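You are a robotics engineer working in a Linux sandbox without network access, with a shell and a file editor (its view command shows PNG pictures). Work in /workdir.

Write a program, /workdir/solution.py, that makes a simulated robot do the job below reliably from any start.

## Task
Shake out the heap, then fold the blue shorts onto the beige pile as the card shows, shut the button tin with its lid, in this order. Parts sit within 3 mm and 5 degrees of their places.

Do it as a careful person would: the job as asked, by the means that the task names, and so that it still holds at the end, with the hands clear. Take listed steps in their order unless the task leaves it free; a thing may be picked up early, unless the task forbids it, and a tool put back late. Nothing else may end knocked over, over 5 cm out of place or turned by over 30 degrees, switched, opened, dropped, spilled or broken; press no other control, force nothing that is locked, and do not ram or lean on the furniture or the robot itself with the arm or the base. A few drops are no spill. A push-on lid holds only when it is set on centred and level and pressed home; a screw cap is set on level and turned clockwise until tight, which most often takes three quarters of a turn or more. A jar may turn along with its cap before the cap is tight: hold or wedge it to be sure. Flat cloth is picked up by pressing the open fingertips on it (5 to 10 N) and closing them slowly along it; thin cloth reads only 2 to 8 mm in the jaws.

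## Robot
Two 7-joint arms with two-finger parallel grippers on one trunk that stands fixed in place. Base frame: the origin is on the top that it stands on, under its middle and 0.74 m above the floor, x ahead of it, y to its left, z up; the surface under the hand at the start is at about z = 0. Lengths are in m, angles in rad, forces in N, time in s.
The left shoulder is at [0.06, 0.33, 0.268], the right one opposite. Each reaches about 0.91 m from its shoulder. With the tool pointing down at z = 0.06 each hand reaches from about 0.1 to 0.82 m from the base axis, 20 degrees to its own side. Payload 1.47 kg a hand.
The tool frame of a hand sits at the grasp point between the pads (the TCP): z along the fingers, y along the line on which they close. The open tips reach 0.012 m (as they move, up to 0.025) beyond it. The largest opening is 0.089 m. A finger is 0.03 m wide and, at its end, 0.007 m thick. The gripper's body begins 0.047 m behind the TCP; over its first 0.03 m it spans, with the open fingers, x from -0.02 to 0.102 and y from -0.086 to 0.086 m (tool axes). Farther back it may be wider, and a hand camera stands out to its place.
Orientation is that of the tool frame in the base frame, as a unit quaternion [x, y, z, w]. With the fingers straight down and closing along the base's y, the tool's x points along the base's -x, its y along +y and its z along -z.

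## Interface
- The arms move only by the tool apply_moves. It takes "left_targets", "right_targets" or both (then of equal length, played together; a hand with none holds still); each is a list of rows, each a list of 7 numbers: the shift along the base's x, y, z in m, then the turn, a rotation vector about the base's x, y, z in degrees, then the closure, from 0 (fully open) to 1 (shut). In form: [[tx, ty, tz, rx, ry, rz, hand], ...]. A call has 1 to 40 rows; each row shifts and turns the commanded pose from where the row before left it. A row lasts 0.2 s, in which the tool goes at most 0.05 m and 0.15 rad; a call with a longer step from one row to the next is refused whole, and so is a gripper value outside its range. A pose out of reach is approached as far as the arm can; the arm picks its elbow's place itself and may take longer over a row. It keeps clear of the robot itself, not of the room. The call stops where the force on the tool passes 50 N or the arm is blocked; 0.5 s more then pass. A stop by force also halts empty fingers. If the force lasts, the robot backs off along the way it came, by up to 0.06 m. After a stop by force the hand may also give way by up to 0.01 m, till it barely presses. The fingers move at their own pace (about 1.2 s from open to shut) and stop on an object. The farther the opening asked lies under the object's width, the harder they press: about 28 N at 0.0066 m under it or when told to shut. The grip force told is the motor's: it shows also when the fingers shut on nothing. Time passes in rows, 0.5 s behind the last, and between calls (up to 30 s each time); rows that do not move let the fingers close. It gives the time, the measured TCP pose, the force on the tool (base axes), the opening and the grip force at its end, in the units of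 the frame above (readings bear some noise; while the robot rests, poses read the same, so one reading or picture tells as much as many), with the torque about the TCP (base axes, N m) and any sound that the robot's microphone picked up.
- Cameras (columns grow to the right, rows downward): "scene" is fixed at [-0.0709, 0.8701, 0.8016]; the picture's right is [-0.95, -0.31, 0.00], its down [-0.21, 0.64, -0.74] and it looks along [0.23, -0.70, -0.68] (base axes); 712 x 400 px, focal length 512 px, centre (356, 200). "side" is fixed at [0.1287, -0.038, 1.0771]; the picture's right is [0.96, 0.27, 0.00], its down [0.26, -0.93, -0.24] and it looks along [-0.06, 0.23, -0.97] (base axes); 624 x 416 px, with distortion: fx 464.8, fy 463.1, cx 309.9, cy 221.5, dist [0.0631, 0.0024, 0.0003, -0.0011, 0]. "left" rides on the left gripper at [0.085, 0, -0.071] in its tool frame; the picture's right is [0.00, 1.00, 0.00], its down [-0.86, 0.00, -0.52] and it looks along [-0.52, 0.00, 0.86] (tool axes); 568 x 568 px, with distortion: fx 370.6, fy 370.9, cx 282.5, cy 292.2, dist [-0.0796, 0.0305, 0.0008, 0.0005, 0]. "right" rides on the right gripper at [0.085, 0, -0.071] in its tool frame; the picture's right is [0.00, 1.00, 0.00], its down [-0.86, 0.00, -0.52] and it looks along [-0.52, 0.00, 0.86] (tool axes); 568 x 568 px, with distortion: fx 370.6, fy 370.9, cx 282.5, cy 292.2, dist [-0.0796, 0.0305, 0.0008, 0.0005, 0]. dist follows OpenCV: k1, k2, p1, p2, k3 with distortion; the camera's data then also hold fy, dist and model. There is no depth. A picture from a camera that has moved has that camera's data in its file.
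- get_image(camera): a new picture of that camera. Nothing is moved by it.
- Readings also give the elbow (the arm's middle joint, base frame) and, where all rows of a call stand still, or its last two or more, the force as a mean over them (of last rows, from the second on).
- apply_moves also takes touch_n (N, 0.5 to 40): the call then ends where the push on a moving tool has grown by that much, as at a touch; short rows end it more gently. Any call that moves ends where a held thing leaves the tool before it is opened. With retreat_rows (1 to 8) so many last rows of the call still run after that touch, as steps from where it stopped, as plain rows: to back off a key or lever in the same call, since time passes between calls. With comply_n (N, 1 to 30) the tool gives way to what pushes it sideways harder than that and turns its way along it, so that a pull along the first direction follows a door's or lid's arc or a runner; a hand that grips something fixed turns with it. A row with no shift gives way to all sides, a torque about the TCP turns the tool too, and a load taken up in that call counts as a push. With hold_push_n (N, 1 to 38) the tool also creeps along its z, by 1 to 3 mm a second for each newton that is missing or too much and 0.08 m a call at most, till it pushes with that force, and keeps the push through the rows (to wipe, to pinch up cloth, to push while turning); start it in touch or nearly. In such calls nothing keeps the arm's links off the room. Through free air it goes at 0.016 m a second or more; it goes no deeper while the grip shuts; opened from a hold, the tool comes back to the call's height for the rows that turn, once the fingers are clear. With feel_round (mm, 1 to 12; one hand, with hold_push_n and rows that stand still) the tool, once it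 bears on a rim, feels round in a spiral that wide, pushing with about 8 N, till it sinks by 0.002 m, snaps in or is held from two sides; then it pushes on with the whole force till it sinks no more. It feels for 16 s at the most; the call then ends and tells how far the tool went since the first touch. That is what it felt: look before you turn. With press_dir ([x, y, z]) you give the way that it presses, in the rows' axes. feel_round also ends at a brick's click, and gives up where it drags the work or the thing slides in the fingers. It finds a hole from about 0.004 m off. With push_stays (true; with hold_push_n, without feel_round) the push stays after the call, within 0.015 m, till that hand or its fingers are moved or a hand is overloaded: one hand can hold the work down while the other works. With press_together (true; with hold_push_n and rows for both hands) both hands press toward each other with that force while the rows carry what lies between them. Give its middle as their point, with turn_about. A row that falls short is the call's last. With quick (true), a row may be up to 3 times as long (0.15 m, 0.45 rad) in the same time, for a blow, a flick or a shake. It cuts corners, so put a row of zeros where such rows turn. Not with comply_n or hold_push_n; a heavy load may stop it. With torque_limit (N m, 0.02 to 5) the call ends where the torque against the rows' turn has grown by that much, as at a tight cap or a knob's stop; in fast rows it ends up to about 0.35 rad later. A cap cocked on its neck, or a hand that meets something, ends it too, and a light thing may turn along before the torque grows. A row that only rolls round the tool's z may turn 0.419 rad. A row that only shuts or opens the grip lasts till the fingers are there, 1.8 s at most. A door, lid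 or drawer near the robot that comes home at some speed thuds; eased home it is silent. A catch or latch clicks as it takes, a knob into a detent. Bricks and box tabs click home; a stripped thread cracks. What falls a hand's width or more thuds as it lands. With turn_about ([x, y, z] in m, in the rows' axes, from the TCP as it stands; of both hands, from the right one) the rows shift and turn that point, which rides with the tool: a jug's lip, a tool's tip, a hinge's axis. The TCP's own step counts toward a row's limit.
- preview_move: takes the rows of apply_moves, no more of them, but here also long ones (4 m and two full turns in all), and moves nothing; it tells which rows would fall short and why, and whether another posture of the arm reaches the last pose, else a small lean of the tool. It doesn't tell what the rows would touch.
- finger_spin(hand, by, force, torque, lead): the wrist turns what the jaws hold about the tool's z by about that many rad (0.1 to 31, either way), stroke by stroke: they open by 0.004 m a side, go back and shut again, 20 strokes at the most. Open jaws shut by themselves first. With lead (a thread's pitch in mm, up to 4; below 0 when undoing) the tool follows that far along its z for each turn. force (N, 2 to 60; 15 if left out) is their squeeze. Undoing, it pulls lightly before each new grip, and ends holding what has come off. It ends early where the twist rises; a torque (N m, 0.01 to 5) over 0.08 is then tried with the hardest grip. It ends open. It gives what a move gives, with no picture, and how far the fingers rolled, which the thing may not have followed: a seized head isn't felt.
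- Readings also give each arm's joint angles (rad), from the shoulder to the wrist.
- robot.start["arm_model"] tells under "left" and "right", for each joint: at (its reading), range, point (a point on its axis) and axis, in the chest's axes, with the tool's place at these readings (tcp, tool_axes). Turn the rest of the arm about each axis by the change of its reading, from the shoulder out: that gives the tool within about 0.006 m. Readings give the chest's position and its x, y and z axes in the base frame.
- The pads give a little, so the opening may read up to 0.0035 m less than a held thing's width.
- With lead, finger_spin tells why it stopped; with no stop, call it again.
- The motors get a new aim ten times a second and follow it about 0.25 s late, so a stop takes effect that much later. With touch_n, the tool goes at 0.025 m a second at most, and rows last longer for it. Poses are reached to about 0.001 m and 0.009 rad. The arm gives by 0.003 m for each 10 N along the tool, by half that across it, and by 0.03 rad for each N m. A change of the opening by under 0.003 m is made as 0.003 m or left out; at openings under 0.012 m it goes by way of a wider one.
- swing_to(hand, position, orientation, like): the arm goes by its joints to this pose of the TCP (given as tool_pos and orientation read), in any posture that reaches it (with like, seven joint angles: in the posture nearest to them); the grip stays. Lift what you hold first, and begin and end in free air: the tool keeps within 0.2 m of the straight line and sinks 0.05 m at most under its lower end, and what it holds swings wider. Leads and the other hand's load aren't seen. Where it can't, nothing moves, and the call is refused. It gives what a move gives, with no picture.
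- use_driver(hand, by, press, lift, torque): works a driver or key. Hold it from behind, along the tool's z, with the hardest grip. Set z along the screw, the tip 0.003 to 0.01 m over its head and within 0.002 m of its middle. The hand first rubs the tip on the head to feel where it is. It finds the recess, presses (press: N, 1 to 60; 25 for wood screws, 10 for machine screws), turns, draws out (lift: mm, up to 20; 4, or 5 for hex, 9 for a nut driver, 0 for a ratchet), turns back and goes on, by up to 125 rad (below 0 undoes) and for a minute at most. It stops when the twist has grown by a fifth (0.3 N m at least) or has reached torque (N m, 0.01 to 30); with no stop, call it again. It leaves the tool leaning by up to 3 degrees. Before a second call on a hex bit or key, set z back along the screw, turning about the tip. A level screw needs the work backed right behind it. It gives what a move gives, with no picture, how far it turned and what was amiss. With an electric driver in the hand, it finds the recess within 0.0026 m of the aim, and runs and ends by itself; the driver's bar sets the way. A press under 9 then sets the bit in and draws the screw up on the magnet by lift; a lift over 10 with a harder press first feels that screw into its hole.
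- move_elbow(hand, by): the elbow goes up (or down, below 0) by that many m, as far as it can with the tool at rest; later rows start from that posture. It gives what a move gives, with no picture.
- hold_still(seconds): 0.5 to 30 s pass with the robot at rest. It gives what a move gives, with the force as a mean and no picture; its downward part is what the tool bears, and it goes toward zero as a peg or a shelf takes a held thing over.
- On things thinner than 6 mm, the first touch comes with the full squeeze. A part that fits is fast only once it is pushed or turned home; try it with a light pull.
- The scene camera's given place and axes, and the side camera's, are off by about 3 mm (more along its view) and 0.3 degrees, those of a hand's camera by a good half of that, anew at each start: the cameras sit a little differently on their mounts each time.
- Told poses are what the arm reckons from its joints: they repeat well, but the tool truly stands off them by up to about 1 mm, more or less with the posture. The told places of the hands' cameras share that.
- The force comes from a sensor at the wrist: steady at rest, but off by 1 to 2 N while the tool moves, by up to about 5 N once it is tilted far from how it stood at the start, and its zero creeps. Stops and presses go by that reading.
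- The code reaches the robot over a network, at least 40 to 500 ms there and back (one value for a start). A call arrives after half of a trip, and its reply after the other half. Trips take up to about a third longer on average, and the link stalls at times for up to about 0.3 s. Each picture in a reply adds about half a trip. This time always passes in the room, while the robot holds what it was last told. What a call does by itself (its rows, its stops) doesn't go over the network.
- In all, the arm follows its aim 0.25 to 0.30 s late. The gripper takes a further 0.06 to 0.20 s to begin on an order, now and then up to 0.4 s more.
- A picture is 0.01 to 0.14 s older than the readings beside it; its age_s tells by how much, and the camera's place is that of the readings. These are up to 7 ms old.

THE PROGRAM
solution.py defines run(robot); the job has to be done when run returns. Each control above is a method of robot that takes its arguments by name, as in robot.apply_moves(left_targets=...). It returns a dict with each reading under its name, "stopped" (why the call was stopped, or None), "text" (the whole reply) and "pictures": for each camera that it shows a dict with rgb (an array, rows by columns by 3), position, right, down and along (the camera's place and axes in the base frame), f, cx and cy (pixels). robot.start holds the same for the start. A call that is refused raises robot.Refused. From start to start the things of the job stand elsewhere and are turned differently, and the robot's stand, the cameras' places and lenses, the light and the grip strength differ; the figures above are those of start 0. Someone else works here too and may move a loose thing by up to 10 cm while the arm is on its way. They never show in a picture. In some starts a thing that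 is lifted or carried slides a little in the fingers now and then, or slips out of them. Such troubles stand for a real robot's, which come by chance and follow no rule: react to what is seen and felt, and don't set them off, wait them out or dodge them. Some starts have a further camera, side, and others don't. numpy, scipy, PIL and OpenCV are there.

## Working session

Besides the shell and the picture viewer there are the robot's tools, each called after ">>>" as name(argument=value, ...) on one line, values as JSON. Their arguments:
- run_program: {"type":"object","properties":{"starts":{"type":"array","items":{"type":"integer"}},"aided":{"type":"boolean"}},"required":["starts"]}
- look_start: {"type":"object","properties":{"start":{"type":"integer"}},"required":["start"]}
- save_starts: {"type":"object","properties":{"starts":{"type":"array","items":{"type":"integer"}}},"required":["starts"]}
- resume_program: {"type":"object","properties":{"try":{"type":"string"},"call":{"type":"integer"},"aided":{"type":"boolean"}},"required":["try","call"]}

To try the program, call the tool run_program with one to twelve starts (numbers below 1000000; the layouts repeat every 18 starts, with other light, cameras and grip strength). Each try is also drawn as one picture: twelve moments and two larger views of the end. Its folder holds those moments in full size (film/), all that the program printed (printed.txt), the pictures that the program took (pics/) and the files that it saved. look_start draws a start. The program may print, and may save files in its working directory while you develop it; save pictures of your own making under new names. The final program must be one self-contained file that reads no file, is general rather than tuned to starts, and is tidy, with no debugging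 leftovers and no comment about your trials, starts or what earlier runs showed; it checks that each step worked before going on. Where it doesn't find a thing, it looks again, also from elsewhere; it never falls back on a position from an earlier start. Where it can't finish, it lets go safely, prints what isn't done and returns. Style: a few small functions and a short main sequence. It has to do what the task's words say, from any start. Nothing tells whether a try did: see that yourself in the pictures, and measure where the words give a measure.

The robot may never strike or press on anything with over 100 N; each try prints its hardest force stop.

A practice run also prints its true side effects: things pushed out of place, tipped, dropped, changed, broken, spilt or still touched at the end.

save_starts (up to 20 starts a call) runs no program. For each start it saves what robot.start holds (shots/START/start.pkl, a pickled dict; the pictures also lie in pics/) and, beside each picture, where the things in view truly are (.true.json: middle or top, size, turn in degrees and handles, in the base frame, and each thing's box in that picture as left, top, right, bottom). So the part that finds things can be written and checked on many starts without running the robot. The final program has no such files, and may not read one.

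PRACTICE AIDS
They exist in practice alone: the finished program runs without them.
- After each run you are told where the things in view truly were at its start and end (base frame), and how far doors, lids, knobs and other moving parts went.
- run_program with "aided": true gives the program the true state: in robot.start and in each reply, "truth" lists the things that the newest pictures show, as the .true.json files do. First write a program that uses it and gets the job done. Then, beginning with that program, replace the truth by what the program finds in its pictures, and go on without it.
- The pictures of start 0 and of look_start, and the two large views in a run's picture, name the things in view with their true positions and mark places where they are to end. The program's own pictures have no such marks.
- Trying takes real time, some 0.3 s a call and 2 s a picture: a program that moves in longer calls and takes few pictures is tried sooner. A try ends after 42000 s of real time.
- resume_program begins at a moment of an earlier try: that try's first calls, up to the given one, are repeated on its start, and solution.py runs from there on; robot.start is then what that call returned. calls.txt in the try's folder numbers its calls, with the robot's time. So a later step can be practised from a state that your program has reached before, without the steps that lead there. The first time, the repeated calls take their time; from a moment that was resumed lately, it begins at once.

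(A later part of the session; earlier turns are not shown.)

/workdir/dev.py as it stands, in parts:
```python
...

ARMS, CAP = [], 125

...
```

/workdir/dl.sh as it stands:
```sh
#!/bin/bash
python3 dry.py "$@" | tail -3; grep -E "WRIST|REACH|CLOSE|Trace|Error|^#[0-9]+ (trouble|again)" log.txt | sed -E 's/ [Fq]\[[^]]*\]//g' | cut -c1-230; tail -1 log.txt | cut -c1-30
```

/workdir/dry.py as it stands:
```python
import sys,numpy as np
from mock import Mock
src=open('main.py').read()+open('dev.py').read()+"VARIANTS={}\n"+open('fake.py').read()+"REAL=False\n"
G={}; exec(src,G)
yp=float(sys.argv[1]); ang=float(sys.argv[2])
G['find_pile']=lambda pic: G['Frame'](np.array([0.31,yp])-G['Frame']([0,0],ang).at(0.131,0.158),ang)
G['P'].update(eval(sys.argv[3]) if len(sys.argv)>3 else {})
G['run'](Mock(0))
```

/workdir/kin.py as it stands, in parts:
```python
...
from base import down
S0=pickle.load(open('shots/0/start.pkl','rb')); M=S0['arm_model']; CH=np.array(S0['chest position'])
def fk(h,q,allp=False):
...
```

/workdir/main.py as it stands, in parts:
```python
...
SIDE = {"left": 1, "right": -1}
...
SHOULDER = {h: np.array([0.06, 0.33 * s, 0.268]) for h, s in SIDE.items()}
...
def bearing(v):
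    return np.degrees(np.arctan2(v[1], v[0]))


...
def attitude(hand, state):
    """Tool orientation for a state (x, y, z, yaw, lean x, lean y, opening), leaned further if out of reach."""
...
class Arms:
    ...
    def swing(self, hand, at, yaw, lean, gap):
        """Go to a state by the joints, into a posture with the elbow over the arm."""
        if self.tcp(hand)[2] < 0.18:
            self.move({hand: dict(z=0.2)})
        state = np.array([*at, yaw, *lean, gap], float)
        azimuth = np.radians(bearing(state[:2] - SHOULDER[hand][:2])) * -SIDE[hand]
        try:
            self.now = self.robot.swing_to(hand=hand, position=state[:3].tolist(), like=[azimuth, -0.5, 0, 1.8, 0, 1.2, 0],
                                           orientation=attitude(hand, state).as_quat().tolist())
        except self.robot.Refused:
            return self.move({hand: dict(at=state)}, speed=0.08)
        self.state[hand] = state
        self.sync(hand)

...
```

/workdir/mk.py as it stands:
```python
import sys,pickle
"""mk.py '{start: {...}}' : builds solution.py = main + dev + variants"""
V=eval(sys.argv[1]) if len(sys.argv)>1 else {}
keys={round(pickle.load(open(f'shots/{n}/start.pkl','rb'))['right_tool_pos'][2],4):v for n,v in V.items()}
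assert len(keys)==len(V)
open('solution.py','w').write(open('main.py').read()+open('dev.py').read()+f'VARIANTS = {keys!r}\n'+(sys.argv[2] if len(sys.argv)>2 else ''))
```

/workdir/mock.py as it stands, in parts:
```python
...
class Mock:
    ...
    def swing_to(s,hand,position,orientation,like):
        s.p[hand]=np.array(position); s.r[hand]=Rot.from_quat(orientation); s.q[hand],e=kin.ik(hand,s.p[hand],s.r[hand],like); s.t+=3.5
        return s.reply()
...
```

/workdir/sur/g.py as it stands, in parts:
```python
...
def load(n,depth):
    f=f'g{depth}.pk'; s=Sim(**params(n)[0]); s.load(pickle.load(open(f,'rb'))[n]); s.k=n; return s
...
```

View /workdir/v/a.png

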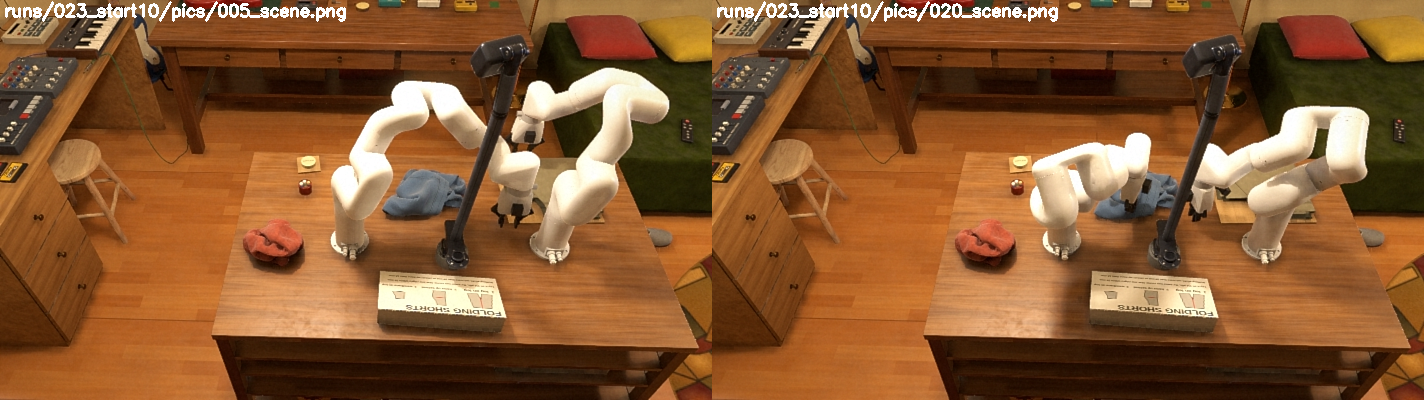

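```bash
cd /workdir; python3 - <<'E'
s=open('main.py').read()
a='''        azimuth = np.radians(bearing(state[:2] - SHOULDER[hand][:2])) * -SIDE[hand]
        try:
            self.now = self.robot.swing_to(hand=hand, position=state[:3].tolist(), like=[azimuth, -0.5, 0, 1.8, 0, 1.2, 0],
                                           orientation=attitude(hand, state).as_quat().tolist())
'''
b='''        azimuth = bearing(state[:2] - SHOULDER[hand][:2])
        first, last = (np.radians([-azimuth, yaw - azimuth]) * SIDE[hand]).tolist()
        try:
            self.now = self.robot.swing_to(hand=hand, position=state[:3].tolist(), like=[first, -0.6, 0, 2.5, 0, 1.0, last],
                                           orientation=attitude(hand, state).as_quat().tolist())
'''
assert a in s
open('main.py','w').write(s.replace(a,b))
import pickle
print(pickle.load(open('shots/0/start.pkl','rb'))['arm_model']['left']['range'])
E
./dl.sh -0.3 0
python3 mk.py "{0:dict(high=.016,low=.014),5:dict(high=.016,low=.014),12:dict(high=.016,low=.014),15:dict(high=.016,low=.014),1:dict(high=.018,low=.02),8:dict(high=.018,low=.02),13:dict(high=.018,low=.02),16:dict(high=.018,low=.02),3:dict(high=.035,low=.018,short=.02),11:dict(high=.035,low=.018,short=.02),14:dict(high=.035,low=.018,short=.02),17:dict(high=.035,low=.018,short=.02)}"; sed -i 's/ARMS, CAP = \[\], 125/ARMS, CAP = [], 140/' dev.py solution.py
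```

```text
[[-3.05433, 3.05433], [-2.02458, 2.05949], [-3.05433, 3.05433], [-0.05236, 3.15905], [-3.05433, 3.05433], [-1.65806, 3.10669], [-3.05433, 3.05433]]
finished
  #70 t108.7 r4 | l [0.133,-0.192,0.044] w3.0 | r [0.432,-0.288,0.074] w3.0 WRIST left 0.29 at [ 0.13 -0.18  0.11]
  #79 t120.2 r5 | l [0.155,0.128,0.04] w3.0 | r [0.453,0.192,0.04] w3.0 WRIST left 0.34 at [ 0.14 -0.14  0.13]
  #113 t160.9 r7 | r [0.293,-0
```

>>> run_program(starts=[0,1,3,5,8,11,12,13,14,15,16,17], aided=true)

```text
start 0: the program ran to its end; ended at 518 s after 280 calls; force stops 0; side effects: none; picture: runs/024_start0/film.png
truly, at the start (base frame, m): blue shorts middle [0.283, 0.048, 0.029], its own corners (two of the hem, then the upper outer ends) [[0.33, 0.019, 0.001], [0.309, 0.113, 0.001], [0.295, 0.149, 0.036], [0.327, 0.046, 0.003]], the middle of its top edge [0.265, 0.134, 0.042], 20% lying open; red button tin middle [0.3, 0.502, 0.018], turned 54.0 degrees; button tin lid middle [0.396, 0.44, 0.016], turned 83.0 degrees; lid mat middle [0.396, 0.44, 0.004], turned 83.0 degrees
truly, at the end (base frame, m): blue shorts middle [0.326, -0.284, 0.051], its own corners (two of the hem, then the upper outer ends) [[0.332, -0.152, 0.042], [0.285, -0.095, 0.033], [0.171, -0.218, 0.045], [0.174, -0.233, 0.072]], the middle of its top edge [0.157, -0.4, 0.052], 32% lying open; red button tin middle [0.3, 0.503, 0.018], turned 54.0 degrees; button tin lid middle [0.301, 0.503, 0.032], turned 86.0 degrees; lid mat middle [0.397, 0.441, 0.004], turned 83.0 degrees; red band t-shirt middle [0.023, 0.573, 0.037], its own corners (two of the hem, then the upper outer ends) [[-0.036, 0.547, 0.001], [0.014, 0.594, 0.001], [0.128, 0.561, 0.006], [0.049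, 0.532, 0.001]], the middle of its top edge [0.035, 0.559, 0.076], 16% lying open; folded shorts middle [0.303, -0.271, 0.032], turned 88.0 degrees; folded shorts middle [0.297, -0.264, 0.016], turned 85.0 degrees; linen board middle [0.298, -0.267, 0.004], turned 87.0 degrees
finished

start 1: the program ran to its end; ended at 155 s after 105 calls; force stops 1, the hardest at 50 N; side effects: blue shorts is still touched; picture: runs/024_start1/film.png
truly, at the start (base frame, m): blue shorts middle [0.283, 0.048, 0.029], its own corners (two of the hem, then the upper outer ends) [[0.33, 0.018, 0.001], [0.31, 0.113, 0.001], [0.295, 0.149, 0.036], [0.327, 0.046, 0.003]], the middle of its top edge [0.266, 0.133, 0.042], 20% lying open; red button tin middle [0.28, 0.463, 0.018], turned 74.0 degrees; button tin lid middle [0.424, 0.44, 0.016], turned 74.0 degrees; red band t-shirt middle [0.023, 0.573, 0.037], its own corners (two of the hem, then the upper outer ends) [[-0.036, 0.547, 0.001], [0.015, 0.594, 0.001], [0.129, 0.561, 0.006], [0.049, 0.532, 0.001]], the middle of its top edge [0.035, 0.559, 0.076], 16% lying open
truly, at the end (base frame, m): blue shorts middle [0.348, -0.017, 0.002], its own corners (two of the hem, then the upper outer ends) [[0.555, -0.201, -0.067], [0.546, 0.22, -0.099], [0.129, 0.179, 0.012], [0.125, -0.182, 0.067]], the middle of its top edge [0.108, -0.013, 0.002], 69% lying open; red button tin middle [0.28, 0.463, 0.018], turned 74.0 degrees; button tin lid middle [0.424, 0.44, 0.016], turned 74.0 degrees; folded shorts middle [0.307, -0.371, 0.032], turned 89.0 degrees; folded shorts middle [0.301, -0.366, 0.016], turned 87.0 degrees; linen board middle [0.302, -0.368, 0.004], turned 88.0 degrees; shorts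 folding card middle [-0.184, 0.069, 0.041], turned 92.0 degrees
ended: SystemError('out of practice time')

start 3: the program ran to its end; ended at 229 s after 154 calls; force stops 0; side effects: none; picture: runs/024_start3/film.png
truly, at the start (base frame, m): blue shorts middle [0.277, 0.072, 0.029], its own corners (two of the hem, then the upper outer ends) [[0.23, 0.101, 0.001], [0.251, 0.007, 0.001], [0.265, -0.029, 0.036], [0.233, 0.074, 0.003]], the middle of its top edge [0.295, -0.014, 0.042], 20% lying open; red button tin middle [0.289, 0.449, 0.018], turned 63.0 degrees; button tin lid middle [0.411, 0.467, 0.016], turned 61.0 degrees; red band t-shirt middle [0.023, 0.573, 0.037], its own corners (two of the hem, then the upper outer ends) [[-0.036, 0.547, 0.001], [0.015, 0.594, 0.001], [0.129, 0.561, 0.006], [0.049, 0.532, 0.001]], the middle of its top edge [0.035, 0.559, 0.076], 16% lying open
truly, at the end (base frame, m): blue shorts middle [0.335, -0.324, 0.051], its own corners (two of the hem, then the upper outer ends) [[0.304, -0.195, 0.042], [0.27, -0.147, 0.039], [0.177, -0.254, 0.042], [0.19, -0.288, 0.062]], the middle of its top edge [0.177, -0.451, 0.046], 32% lying open; red button tin middle [0.29, 0.45, 0.018], turned 63.0 degrees; button tin lid middle [0.29, 0.45, 0.032], turned 63.0 degrees; lid mat middle [0.411, 0.467, 0.004], turned 61.0 degrees; red band t-shirt middle [0.023, 0.573, 0.037], its own corners (two of the hem, then the upper outer ends) [[-0.036, 0.547, 0.001], [0.015, 0.594, 0.001], [0.129, 0.561, 0.006], [0.049, 0.532, 0.001]], the middle of its top edge [0.035, 0.559, 0.076], 16% lying open; folded shorts middle [0.324, -0.311, 0.032], turned 90.0 degrees; folded shorts middle [0.317, -0.305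, 0.016], turned 88.0 degrees; linen board middle [0.318, -0.308, 0.004], turned 89.0 degrees
finished

start 5: the program ran to its end; ended at 357 s after 187 calls; force stops 0; side effects: none; picture: runs/024_start5/film.png
truly, at the start (base frame, m): blue shorts middle [0.277, 0.072, 0.029], its own corners (two of the hem, then the upper outer ends) [[0.23, 0.101, 0.001], [0.251, 0.007, 0.001], [0.265, -0.029, 0.036], [0.233, 0.074, 0.003]], the middle of its top edge [0.295, -0.014, 0.042], 20% lying open; red button tin middle [0.3, 0.454, 0.018], turned 117.0 degrees; button tin lid middle [0.425, 0.48, 0.016], turned 87.0 degrees; red band t-shirt middle [0.023, 0.573, 0.037], its own corners (two of the hem, then the upper outer ends) [[-0.036, 0.547, 0.001], [0.014, 0.594, 0.001], [0.128, 0.561, 0.006], [0.049, 0.532, 0.001]], the middle of its top edge [0.035, 0.559, 0.076], 16% lying open
truly, at the end (base frame, m): blue shorts middle [0.327, -0.351, 0.052], its own corners (two of the hem, then the upper outer ends) [[0.301, -0.251, 0.042], [0.298, -0.201, 0.042], [0.163, -0.291, 0.038], [0.166, -0.348, 0.057]], the middle of its top edge [0.187, -0.488, 0.043], 32% lying open; red button tin middle [0.301, 0.454, 0.018], turned 117.0 degrees; button tin lid middle [0.301, 0.454, 0.032], turned 87.0 degrees; lid mat middle [0.426, 0.48, 0.004], turned 87.0 degrees; red band t-shirt middle [0.023, 0.573, 0.037], its own corners (two of the hem, then the upper outer ends) [[-0.036, 0.547, 0.001], [0.014, 0.594, 0.001], [0.128, 0.561, 0.006], [0.049, 0.532, 0.001]], the middle of its top edge [0.035, 0.559, 0.076], 16% lying open; folded shorts middle [0.312, -0.337, 0.032], turned 98.0 degrees; folded shorts middle [0.305, -0.331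, 0.016], turned 95.0 degrees; linen board middle [0.306, -0.333, 0.004], turned 97.0 degrees
finished

start 8: the program ran to its end; ended at 268 s after 194 calls; force stops 2, the hardest at 50 N; side effects: none; picture: runs/024_start8/film.png
truly, at the start (base frame, m): blue shorts middle [0.285, 0.035, 0.031], its own corners (two of the hem, then the upper outer ends) [[0.333, 0.023, 0.001], [0.321, 0.154, 0.002], [0.218, 0.158, 0.006], [0.196, 0.008, 0.004]], the middle of its top edge [0.26, 0.102, 0.001], 18% lying open; red button tin middle [0.295, 0.497, 0.018], turned 83.0 degrees; button tin lid middle [0.401, 0.433, 0.016], turned 76.0 degrees; red band t-shirt middle [0.023, 0.573, 0.037], its own corners (two of the hem, then the upper outer ends) [[-0.036, 0.547, 0.001], [0.015, 0.594, 0.001], [0.129, 0.561, 0.006], [0.049, 0.532, 0.001]], the middle of its top edge [0.035, 0.559, 0.076], 16% lying open
truly, at the end (base frame, m): blue shorts middle [0.339, -0.378, 0.051], its own corners (two of the hem, then the upper outer ends) [[0.317, -0.256, 0.041], [0.282, -0.195, 0.026], [0.18, -0.312, 0.048], [0.184, -0.356, 0.055]], the middle of its top edge [0.188, -0.506, 0.042], 32% lying open; red button tin middle [0.295, 0.497, 0.018], turned 83.0 degrees; button tin lid middle [0.295, 0.498, 0.032], turned 77.0 degrees; lid mat middle [0.402, 0.432, 0.004], turned 76.0 degrees; red band t-shirt middle [0.023, 0.573, 0.037], its own corners (two of the hem, then the upper outer ends) [[-0.036, 0.547, 0.001], [0.015, 0.594, 0.001], [0.129, 0.561, 0.006], [0.049, 0.532, 0.001]], the middle of its top edge [0.035, 0.559, 0.076], 16% lying open; folded shorts middle [0.322, -0.369, 0.032], turned 93.0 degrees; folded shorts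 middle [0.317, -0.362, 0.016], turned 91.0 degrees; linen board middle [0.318, -0.363, 0.004], turned 93.0 degrees
finished

start 11: the program ran to its end; ended at 223 s after 154 calls; force stops 0; side effects: none; picture: runs/024_start11/film.png
truly, at the start (base frame, m): blue shorts middle [0.285, 0.035, 0.031], its own corners (two of the hem, then the upper outer ends) [[0.333, 0.023, 0.001], [0.321, 0.154, 0.002], [0.218, 0.158, 0.006], [0.196, 0.008, 0.004]], the middle of its top edge [0.26, 0.102, 0.001], 18% lying open; red button tin middle [0.293, 0.498, 0.018], turned 107.0 degrees; button tin lid middle [0.411, 0.481, 0.016], turned 86.0 degrees; red band t-shirt middle [0.023, 0.573, 0.037], its own corners (two of the hem, then the upper outer ends) [[-0.036, 0.547, 0.001], [0.015, 0.594, 0.001], [0.129, 0.561, 0.006], [0.049, 0.532, 0.001]], the middle of its top edge [0.035, 0.559, 0.076], 16% lying open
truly, at the end (base frame, m): blue shorts middle [0.324, -0.332, 0.052], its own corners (two of the hem, then the upper outer ends) [[0.325, -0.235, 0.042], [0.299, -0.219, 0.042], [0.158, -0.284, 0.047], [0.169, -0.32, 0.059]], the middle of its top edge [0.187, -0.476, 0.045], 30% lying open; red button tin middle [0.294, 0.498, 0.018], turned 106.0 degrees; button tin lid middle [0.295, 0.499, 0.032], turned 86.0 degrees; lid mat middle [0.411, 0.481, 0.004], turned 86.0 degrees; red band t-shirt middle [0.023, 0.573, 0.037], its own corners (two of the hem, then the upper outer ends) [[-0.036, 0.547, 0.001], [0.015, 0.594, 0.001], [0.129, 0.561, 0.006], [0.049, 0.532, 0.001]], the middle of its top edge [0.035, 0.559, 0.076], 16% lying open; folded shorts middle [0.308, -0.32, 0.032], turned 98.0 degrees; folded shorts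 middle [0.301, -0.315, 0.016], turned 96.0 degrees; linen board middle [0.302, -0.318, 0.004], turned 97.0 degrees
finished

start 12: the program ran to its end; ended at 231 s after 163 calls; force stops 0; side effects: none; picture: runs/024_start12/film.png
truly, at the start (base frame, m): blue shorts middle [0.283, 0.048, 0.029], its own corners (two of the hem, then the upper outer ends) [[0.33, 0.018, 0.001], [0.31, 0.113, 0.001], [0.295, 0.149, 0.036], [0.327, 0.046, 0.003]], the middle of its top edge [0.266, 0.133, 0.042], 20% lying open; red button tin middle [0.263, 0.492, 0.018], turned 114.0 degrees; button tin lid middle [0.378, 0.444, 0.016], turned 90.0 degrees; red band t-shirt middle [0.023, 0.573, 0.037], its own corners (two of the hem, then the upper outer ends) [[-0.036, 0.547, 0.001], [0.015, 0.594, 0.001], [0.129, 0.561, 0.006], [0.049, 0.532, 0.001]], the middle of its top edge [0.035, 0.559, 0.076], 16% lying open
truly, at the end (base frame, m): blue shorts middle [0.308, -0.325, 0.054], its own corners (two of the hem, then the upper outer ends) [[0.306, -0.211, 0.041], [0.289, -0.141, 0.028], [0.17, -0.227, 0.03], [0.172, -0.276, 0.065]], the middle of its top edge [0.139, -0.422, 0.044], 32% lying open; red button tin middle [0.264, 0.493, 0.018], turned 113.0 degrees; button tin lid middle [0.265, 0.493, 0.032], turned 88.0 degrees; lid mat middle [0.378, 0.444, 0.004], turned 90.0 degrees; red band t-shirt middle [0.023, 0.573, 0.037], its own corners (two of the hem, then the upper outer ends) [[-0.036, 0.547, 0.001], [0.015, 0.594, 0.001], [0.129, 0.561, 0.006], [0.049, 0.532, 0.001]], the middle of its top edge [0.035, 0.559, 0.076], 16% lying open; folded shorts middle [0.304, -0.318, 0.032], turned 83.0 degrees; folded shorts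 middle [0.298, -0.312, 0.016], turned 81.0 degrees; linen board middle [0.299, -0.314, 0.004], turned 82.0 degrees
finished

start 13: the program ran to its end; ended at 264 s after 156 calls; force stops 0; side effects: none; picture: runs/024_start13/film.png
truly, at the start (base frame, m): blue shorts middle [0.275, 0.085, 0.031], its own corners (two of the hem, then the upper outer ends) [[0.227, 0.096, 0.001], [0.239, -0.034, 0.002], [0.342, -0.038, 0.006], [0.364, 0.112, 0.004]], the middle of its top edge [0.3, 0.018, 0.001], 18% lying open; red button tin middle [0.265, 0.492, 0.018], turned 96.0 degrees; button tin lid middle [0.402, 0.45, 0.016], turned 64.0 degrees; red band t-shirt middle [0.023, 0.573, 0.037], its own corners (two of the hem, then the upper outer ends) [[-0.036, 0.547, 0.001], [0.015, 0.594, 0.001], [0.129, 0.561, 0.006], [0.049, 0.532, 0.001]], the middle of its top edge [0.035, 0.559, 0.076], 16% lying open
truly, at the end (base frame, m): blue shorts middle [0.34, -0.29, 0.056], its own corners (two of the hem, then the upper outer ends) [[0.323, -0.117, 0.042], [0.357, -0.18, 0.041], [0.182, -0.254, 0.07], [0.192, -0.228, 0.046]], the middle of its top edge [0.152, -0.399, 0.042], 30% lying open; red button tin middle [0.266, 0.492, 0.018], turned 96.0 degrees; button tin lid middle [0.266, 0.491, 0.032], turned 64.0 degrees; red band t-shirt middle [0.023, 0.573, 0.037], its own corners (two of the hem, then the upper outer ends) [[-0.036, 0.547, 0.001], [0.015, 0.594, 0.001], [0.129, 0.561, 0.006], [0.049, 0.532, 0.001]], the middle of its top edge [0.035, 0.559, 0.076], 16% lying open; lid mat middle [0.402, 0.45, 0.004], turned 64.0 degrees; folded shorts middle [0.315, -0.269, 0.032], turned 88.0 degrees; folded shorts middle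 [0.309, -0.263, 0.016], turned 85.0 degrees; linen board middle [0.309, -0.266, 0.004], turned 86.0 degrees
finished

start 14: the program ran to its end; ended at 269 s after 163 calls; force stops 0; side effects: none; picture: runs/024_start14/film.png
truly, at the start (base frame, m): blue shorts middle [0.283, 0.048, 0.029], its own corners (two of the hem, then the upper outer ends) [[0.33, 0.018, 0.001], [0.31, 0.113, 0.001], [0.295, 0.149, 0.036], [0.327, 0.046, 0.003]], the middle of its top edge [0.266, 0.133, 0.042], 20% lying open; red button tin middle [0.29, 0.437, 0.018], turned 92.0 degrees; button tin lid middle [0.417, 0.505, 0.016], turned 117.0 degrees; red band t-shirt middle [0.023, 0.573, 0.037], its own corners (two of the hem, then the upper outer ends) [[-0.036, 0.547, 0.001], [0.015, 0.594, 0.001], [0.129, 0.561, 0.006], [0.049, 0.532, 0.001]], the middle of its top edge [0.035, 0.559, 0.076], 16% lying open
truly, at the end (base frame, m): blue shorts middle [0.319, -0.341, 0.052], its own corners (two of the hem, then the upper outer ends) [[0.298, -0.22, 0.041], [0.295, -0.17, 0.044], [0.174, -0.253, 0.048], [0.176, -0.296, 0.062]], the middle of its top edge [0.147, -0.446, 0.046], 32% lying open; red button tin middle [0.29, 0.437, 0.018], turned 92.0 degrees; button tin lid middle [0.29, 0.436, 0.032], turned 116.0 degrees; lid mat middle [0.417, 0.505, 0.004], turned 117.0 degrees; red band t-shirt middle [0.023, 0.573, 0.037], its own corners (two of the hem, then the upper outer ends) [[-0.036, 0.547, 0.001], [0.015, 0.594, 0.001], [0.129, 0.561, 0.006], [0.049, 0.532, 0.001]], the middle of its top edge [0.035, 0.559, 0.076], 16% lying open; folded shorts middle [0.309, -0.318, 0.032], turned 84.0 degrees; folded shorts middle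 [0.304, -0.311, 0.016], turned 82.0 degrees; linen board middle [0.304, -0.314, 0.004], turned 83.0 degrees
finished

start 15: the program ran to its end; ended at 307 s after 224 calls; force stops 0; side effects: none; picture: runs/024_start15/film.png
truly, at the start (base frame, m): blue shorts middle [0.277, 0.072, 0.029], its own corners (two of the hem, then the upper outer ends) [[0.23, 0.101, 0.001], [0.251, 0.007, 0.001], [0.265, -0.029, 0.036], [0.233, 0.074, 0.003]], the middle of its top edge [0.295, -0.014, 0.042], 20% lying open; red button tin middle [0.29, 0.439, 0.018], turned 104.0 degrees; button tin lid middle [0.404, 0.509, 0.016], turned 65.0 degrees; red band t-shirt middle [0.023, 0.573, 0.037], its own corners (two of the hem, then the upper outer ends) [[-0.036, 0.547, 0.001], [0.015, 0.594, 0.001], [0.129, 0.561, 0.006], [0.049, 0.532, 0.001]], the middle of its top edge [0.035, 0.559, 0.076], 16% lying open
truly, at the end (base frame, m): blue shorts middle [0.332, -0.388, 0.051], its own corners (two of the hem, then the upper outer ends) [[0.28, -0.276, 0.041], [0.285, -0.229, 0.053], [0.186, -0.324, 0.03], [0.193, -0.328, 0.071]], the middle of its top edge [0.173, -0.499, 0.061], 31% lying open; red button tin middle [0.29, 0.439, 0.018], turned 104.0 degrees; button tin lid middle [0.29, 0.439, 0.032], turned 64.0 degrees; lid mat middle [0.404, 0.509, 0.004], turned 65.0 degrees; red band t-shirt middle [0.023, 0.573, 0.037], its own corners (two of the hem, then the upper outer ends) [[-0.036, 0.547, 0.001], [0.015, 0.594, 0.001], [0.129, 0.561, 0.006], [0.049, 0.532, 0.001]], the middle of its top edge [0.035, 0.559, 0.076], 16% lying open; folded shorts middle [0.323, -0.364, 0.032], turned 88.0 degrees; folded shorts middle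 [0.318, -0.355, 0.016], turned 86.0 degrees; linen board middle [0.319, -0.358, 0.004], turned 87.0 degrees
finished

start 16: the program ran to its end; ended at 302 s after 181 calls; force stops 0; side effects: none; picture: runs/024_start16/film.png
truly, at the start (base frame, m): blue shorts middle [0.277, 0.072, 0.029], its own corners (two of the hem, then the upper outer ends) [[0.23, 0.101, 0.001], [0.251, 0.007, 0.001], [0.265, -0.029, 0.036], [0.233, 0.074, 0.003]], the middle of its top edge [0.295, -0.014, 0.042], 20% lying open; red button tin middle [0.28, 0.468, 0.018], turned 98.0 degrees; button tin lid middle [0.415, 0.505, 0.016], turned 115.0 degrees; red band t-shirt middle [0.023, 0.573, 0.037], its own corners (two of the hem, then the upper outer ends) [[-0.036, 0.547, 0.001], [0.014, 0.594, 0.001], [0.128, 0.561, 0.006], [0.049, 0.532, 0.001]], the middle of its top edge [0.035, 0.559, 0.076], 16% lying open
truly, at the end (base frame, m): blue shorts middle [0.328, -0.311, 0.053], its own corners (two of the hem, then the upper outer ends) [[0.285, -0.228, 0.043], [0.257, -0.149, 0.056], [0.16, -0.245, 0.044], [0.184, -0.272, 0.069]], the middle of its top edge [0.165, -0.435, 0.045], 32% lying open; red button tin middle [0.28, 0.47, 0.018], turned 97.0 degrees; button tin lid middle [0.28, 0.471, 0.032], turned 109.0 degrees; lid mat middle [0.415, 0.505, 0.004], turned 115.0 degrees; red band t-shirt middle [0.023, 0.573, 0.037], its own corners (two of the hem, then the upper outer ends) [[-0.036, 0.547, 0.001], [0.014, 0.594, 0.001], [0.128, 0.561, 0.006], [0.049, 0.532, 0.001]], the middle of its top edge [0.035, 0.559, 0.076], 16% lying open; folded shorts middle [0.314, -0.283, 0.032], turned 98.0 degrees; folded shorts middle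 [0.307, -0.278, 0.016], turned 95.0 degrees; linen board middle [0.308, -0.281, 0.004], turned 97.0 degrees
finished

start 17: the program ran to its end; ended at 386 s after 210 calls; force stops 0; side effects: none; picture: runs/024_start17/film.png
truly, at the start (base frame, m): blue shorts middle [0.285, 0.035, 0.031], its own corners (two of the hem, then the upper outer ends) [[0.333, 0.023, 0.001], [0.321, 0.154, 0.002], [0.218, 0.158, 0.006], [0.196, 0.008, 0.004]], the middle of its top edge [0.26, 0.102, 0.001], 18% lying open; red button tin middle [0.271, 0.456, 0.018], turned 98.0 degrees; button tin lid middle [0.37, 0.451, 0.016], turned 74.0 degrees; red band t-shirt middle [0.023, 0.573, 0.037], its own corners (two of the hem, then the upper outer ends) [[-0.036, 0.547, 0.001], [0.015, 0.594, 0.001], [0.129, 0.561, 0.006], [0.049, 0.532, 0.001]], the middle of its top edge [0.035, 0.559, 0.076], 16% lying open
truly, at the end (base frame, m): blue shorts middle [0.343, -0.337, 0.05], its own corners (two of the hem, then the upper outer ends) [[0.299, -0.222, 0.042], [0.296, -0.16, 0.048], [0.188, -0.269, 0.042], [0.199, -0.283, 0.065]], the middle of its top edge [0.184, -0.46, 0.053], 31% lying open; red button tin middle [0.272, 0.457, 0.018], turned 98.0 degrees; button tin lid middle [0.272, 0.457, 0.032], turned 74.0 degrees; lid mat middle [0.37, 0.451, 0.004], turned 74.0 degrees; red band t-shirt middle [0.023, 0.573, 0.037], its own corners (two of the hem, then the upper outer ends) [[-0.036, 0.547, 0.001], [0.015, 0.594, 0.001], [0.129, 0.561, 0.006], [0.049, 0.532, 0.001]], the middle of its top edge [0.035, 0.559, 0.076], 16% lying open; folded shorts middle [0.332, -0.325, 0.032], turned 90.0 degrees; folded shorts middle [0.326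, -0.319, 0.016], turned 88.0 degrees; linen board middle [0.326, -0.321, 0.004], turned 89.0 degrees
finished
```

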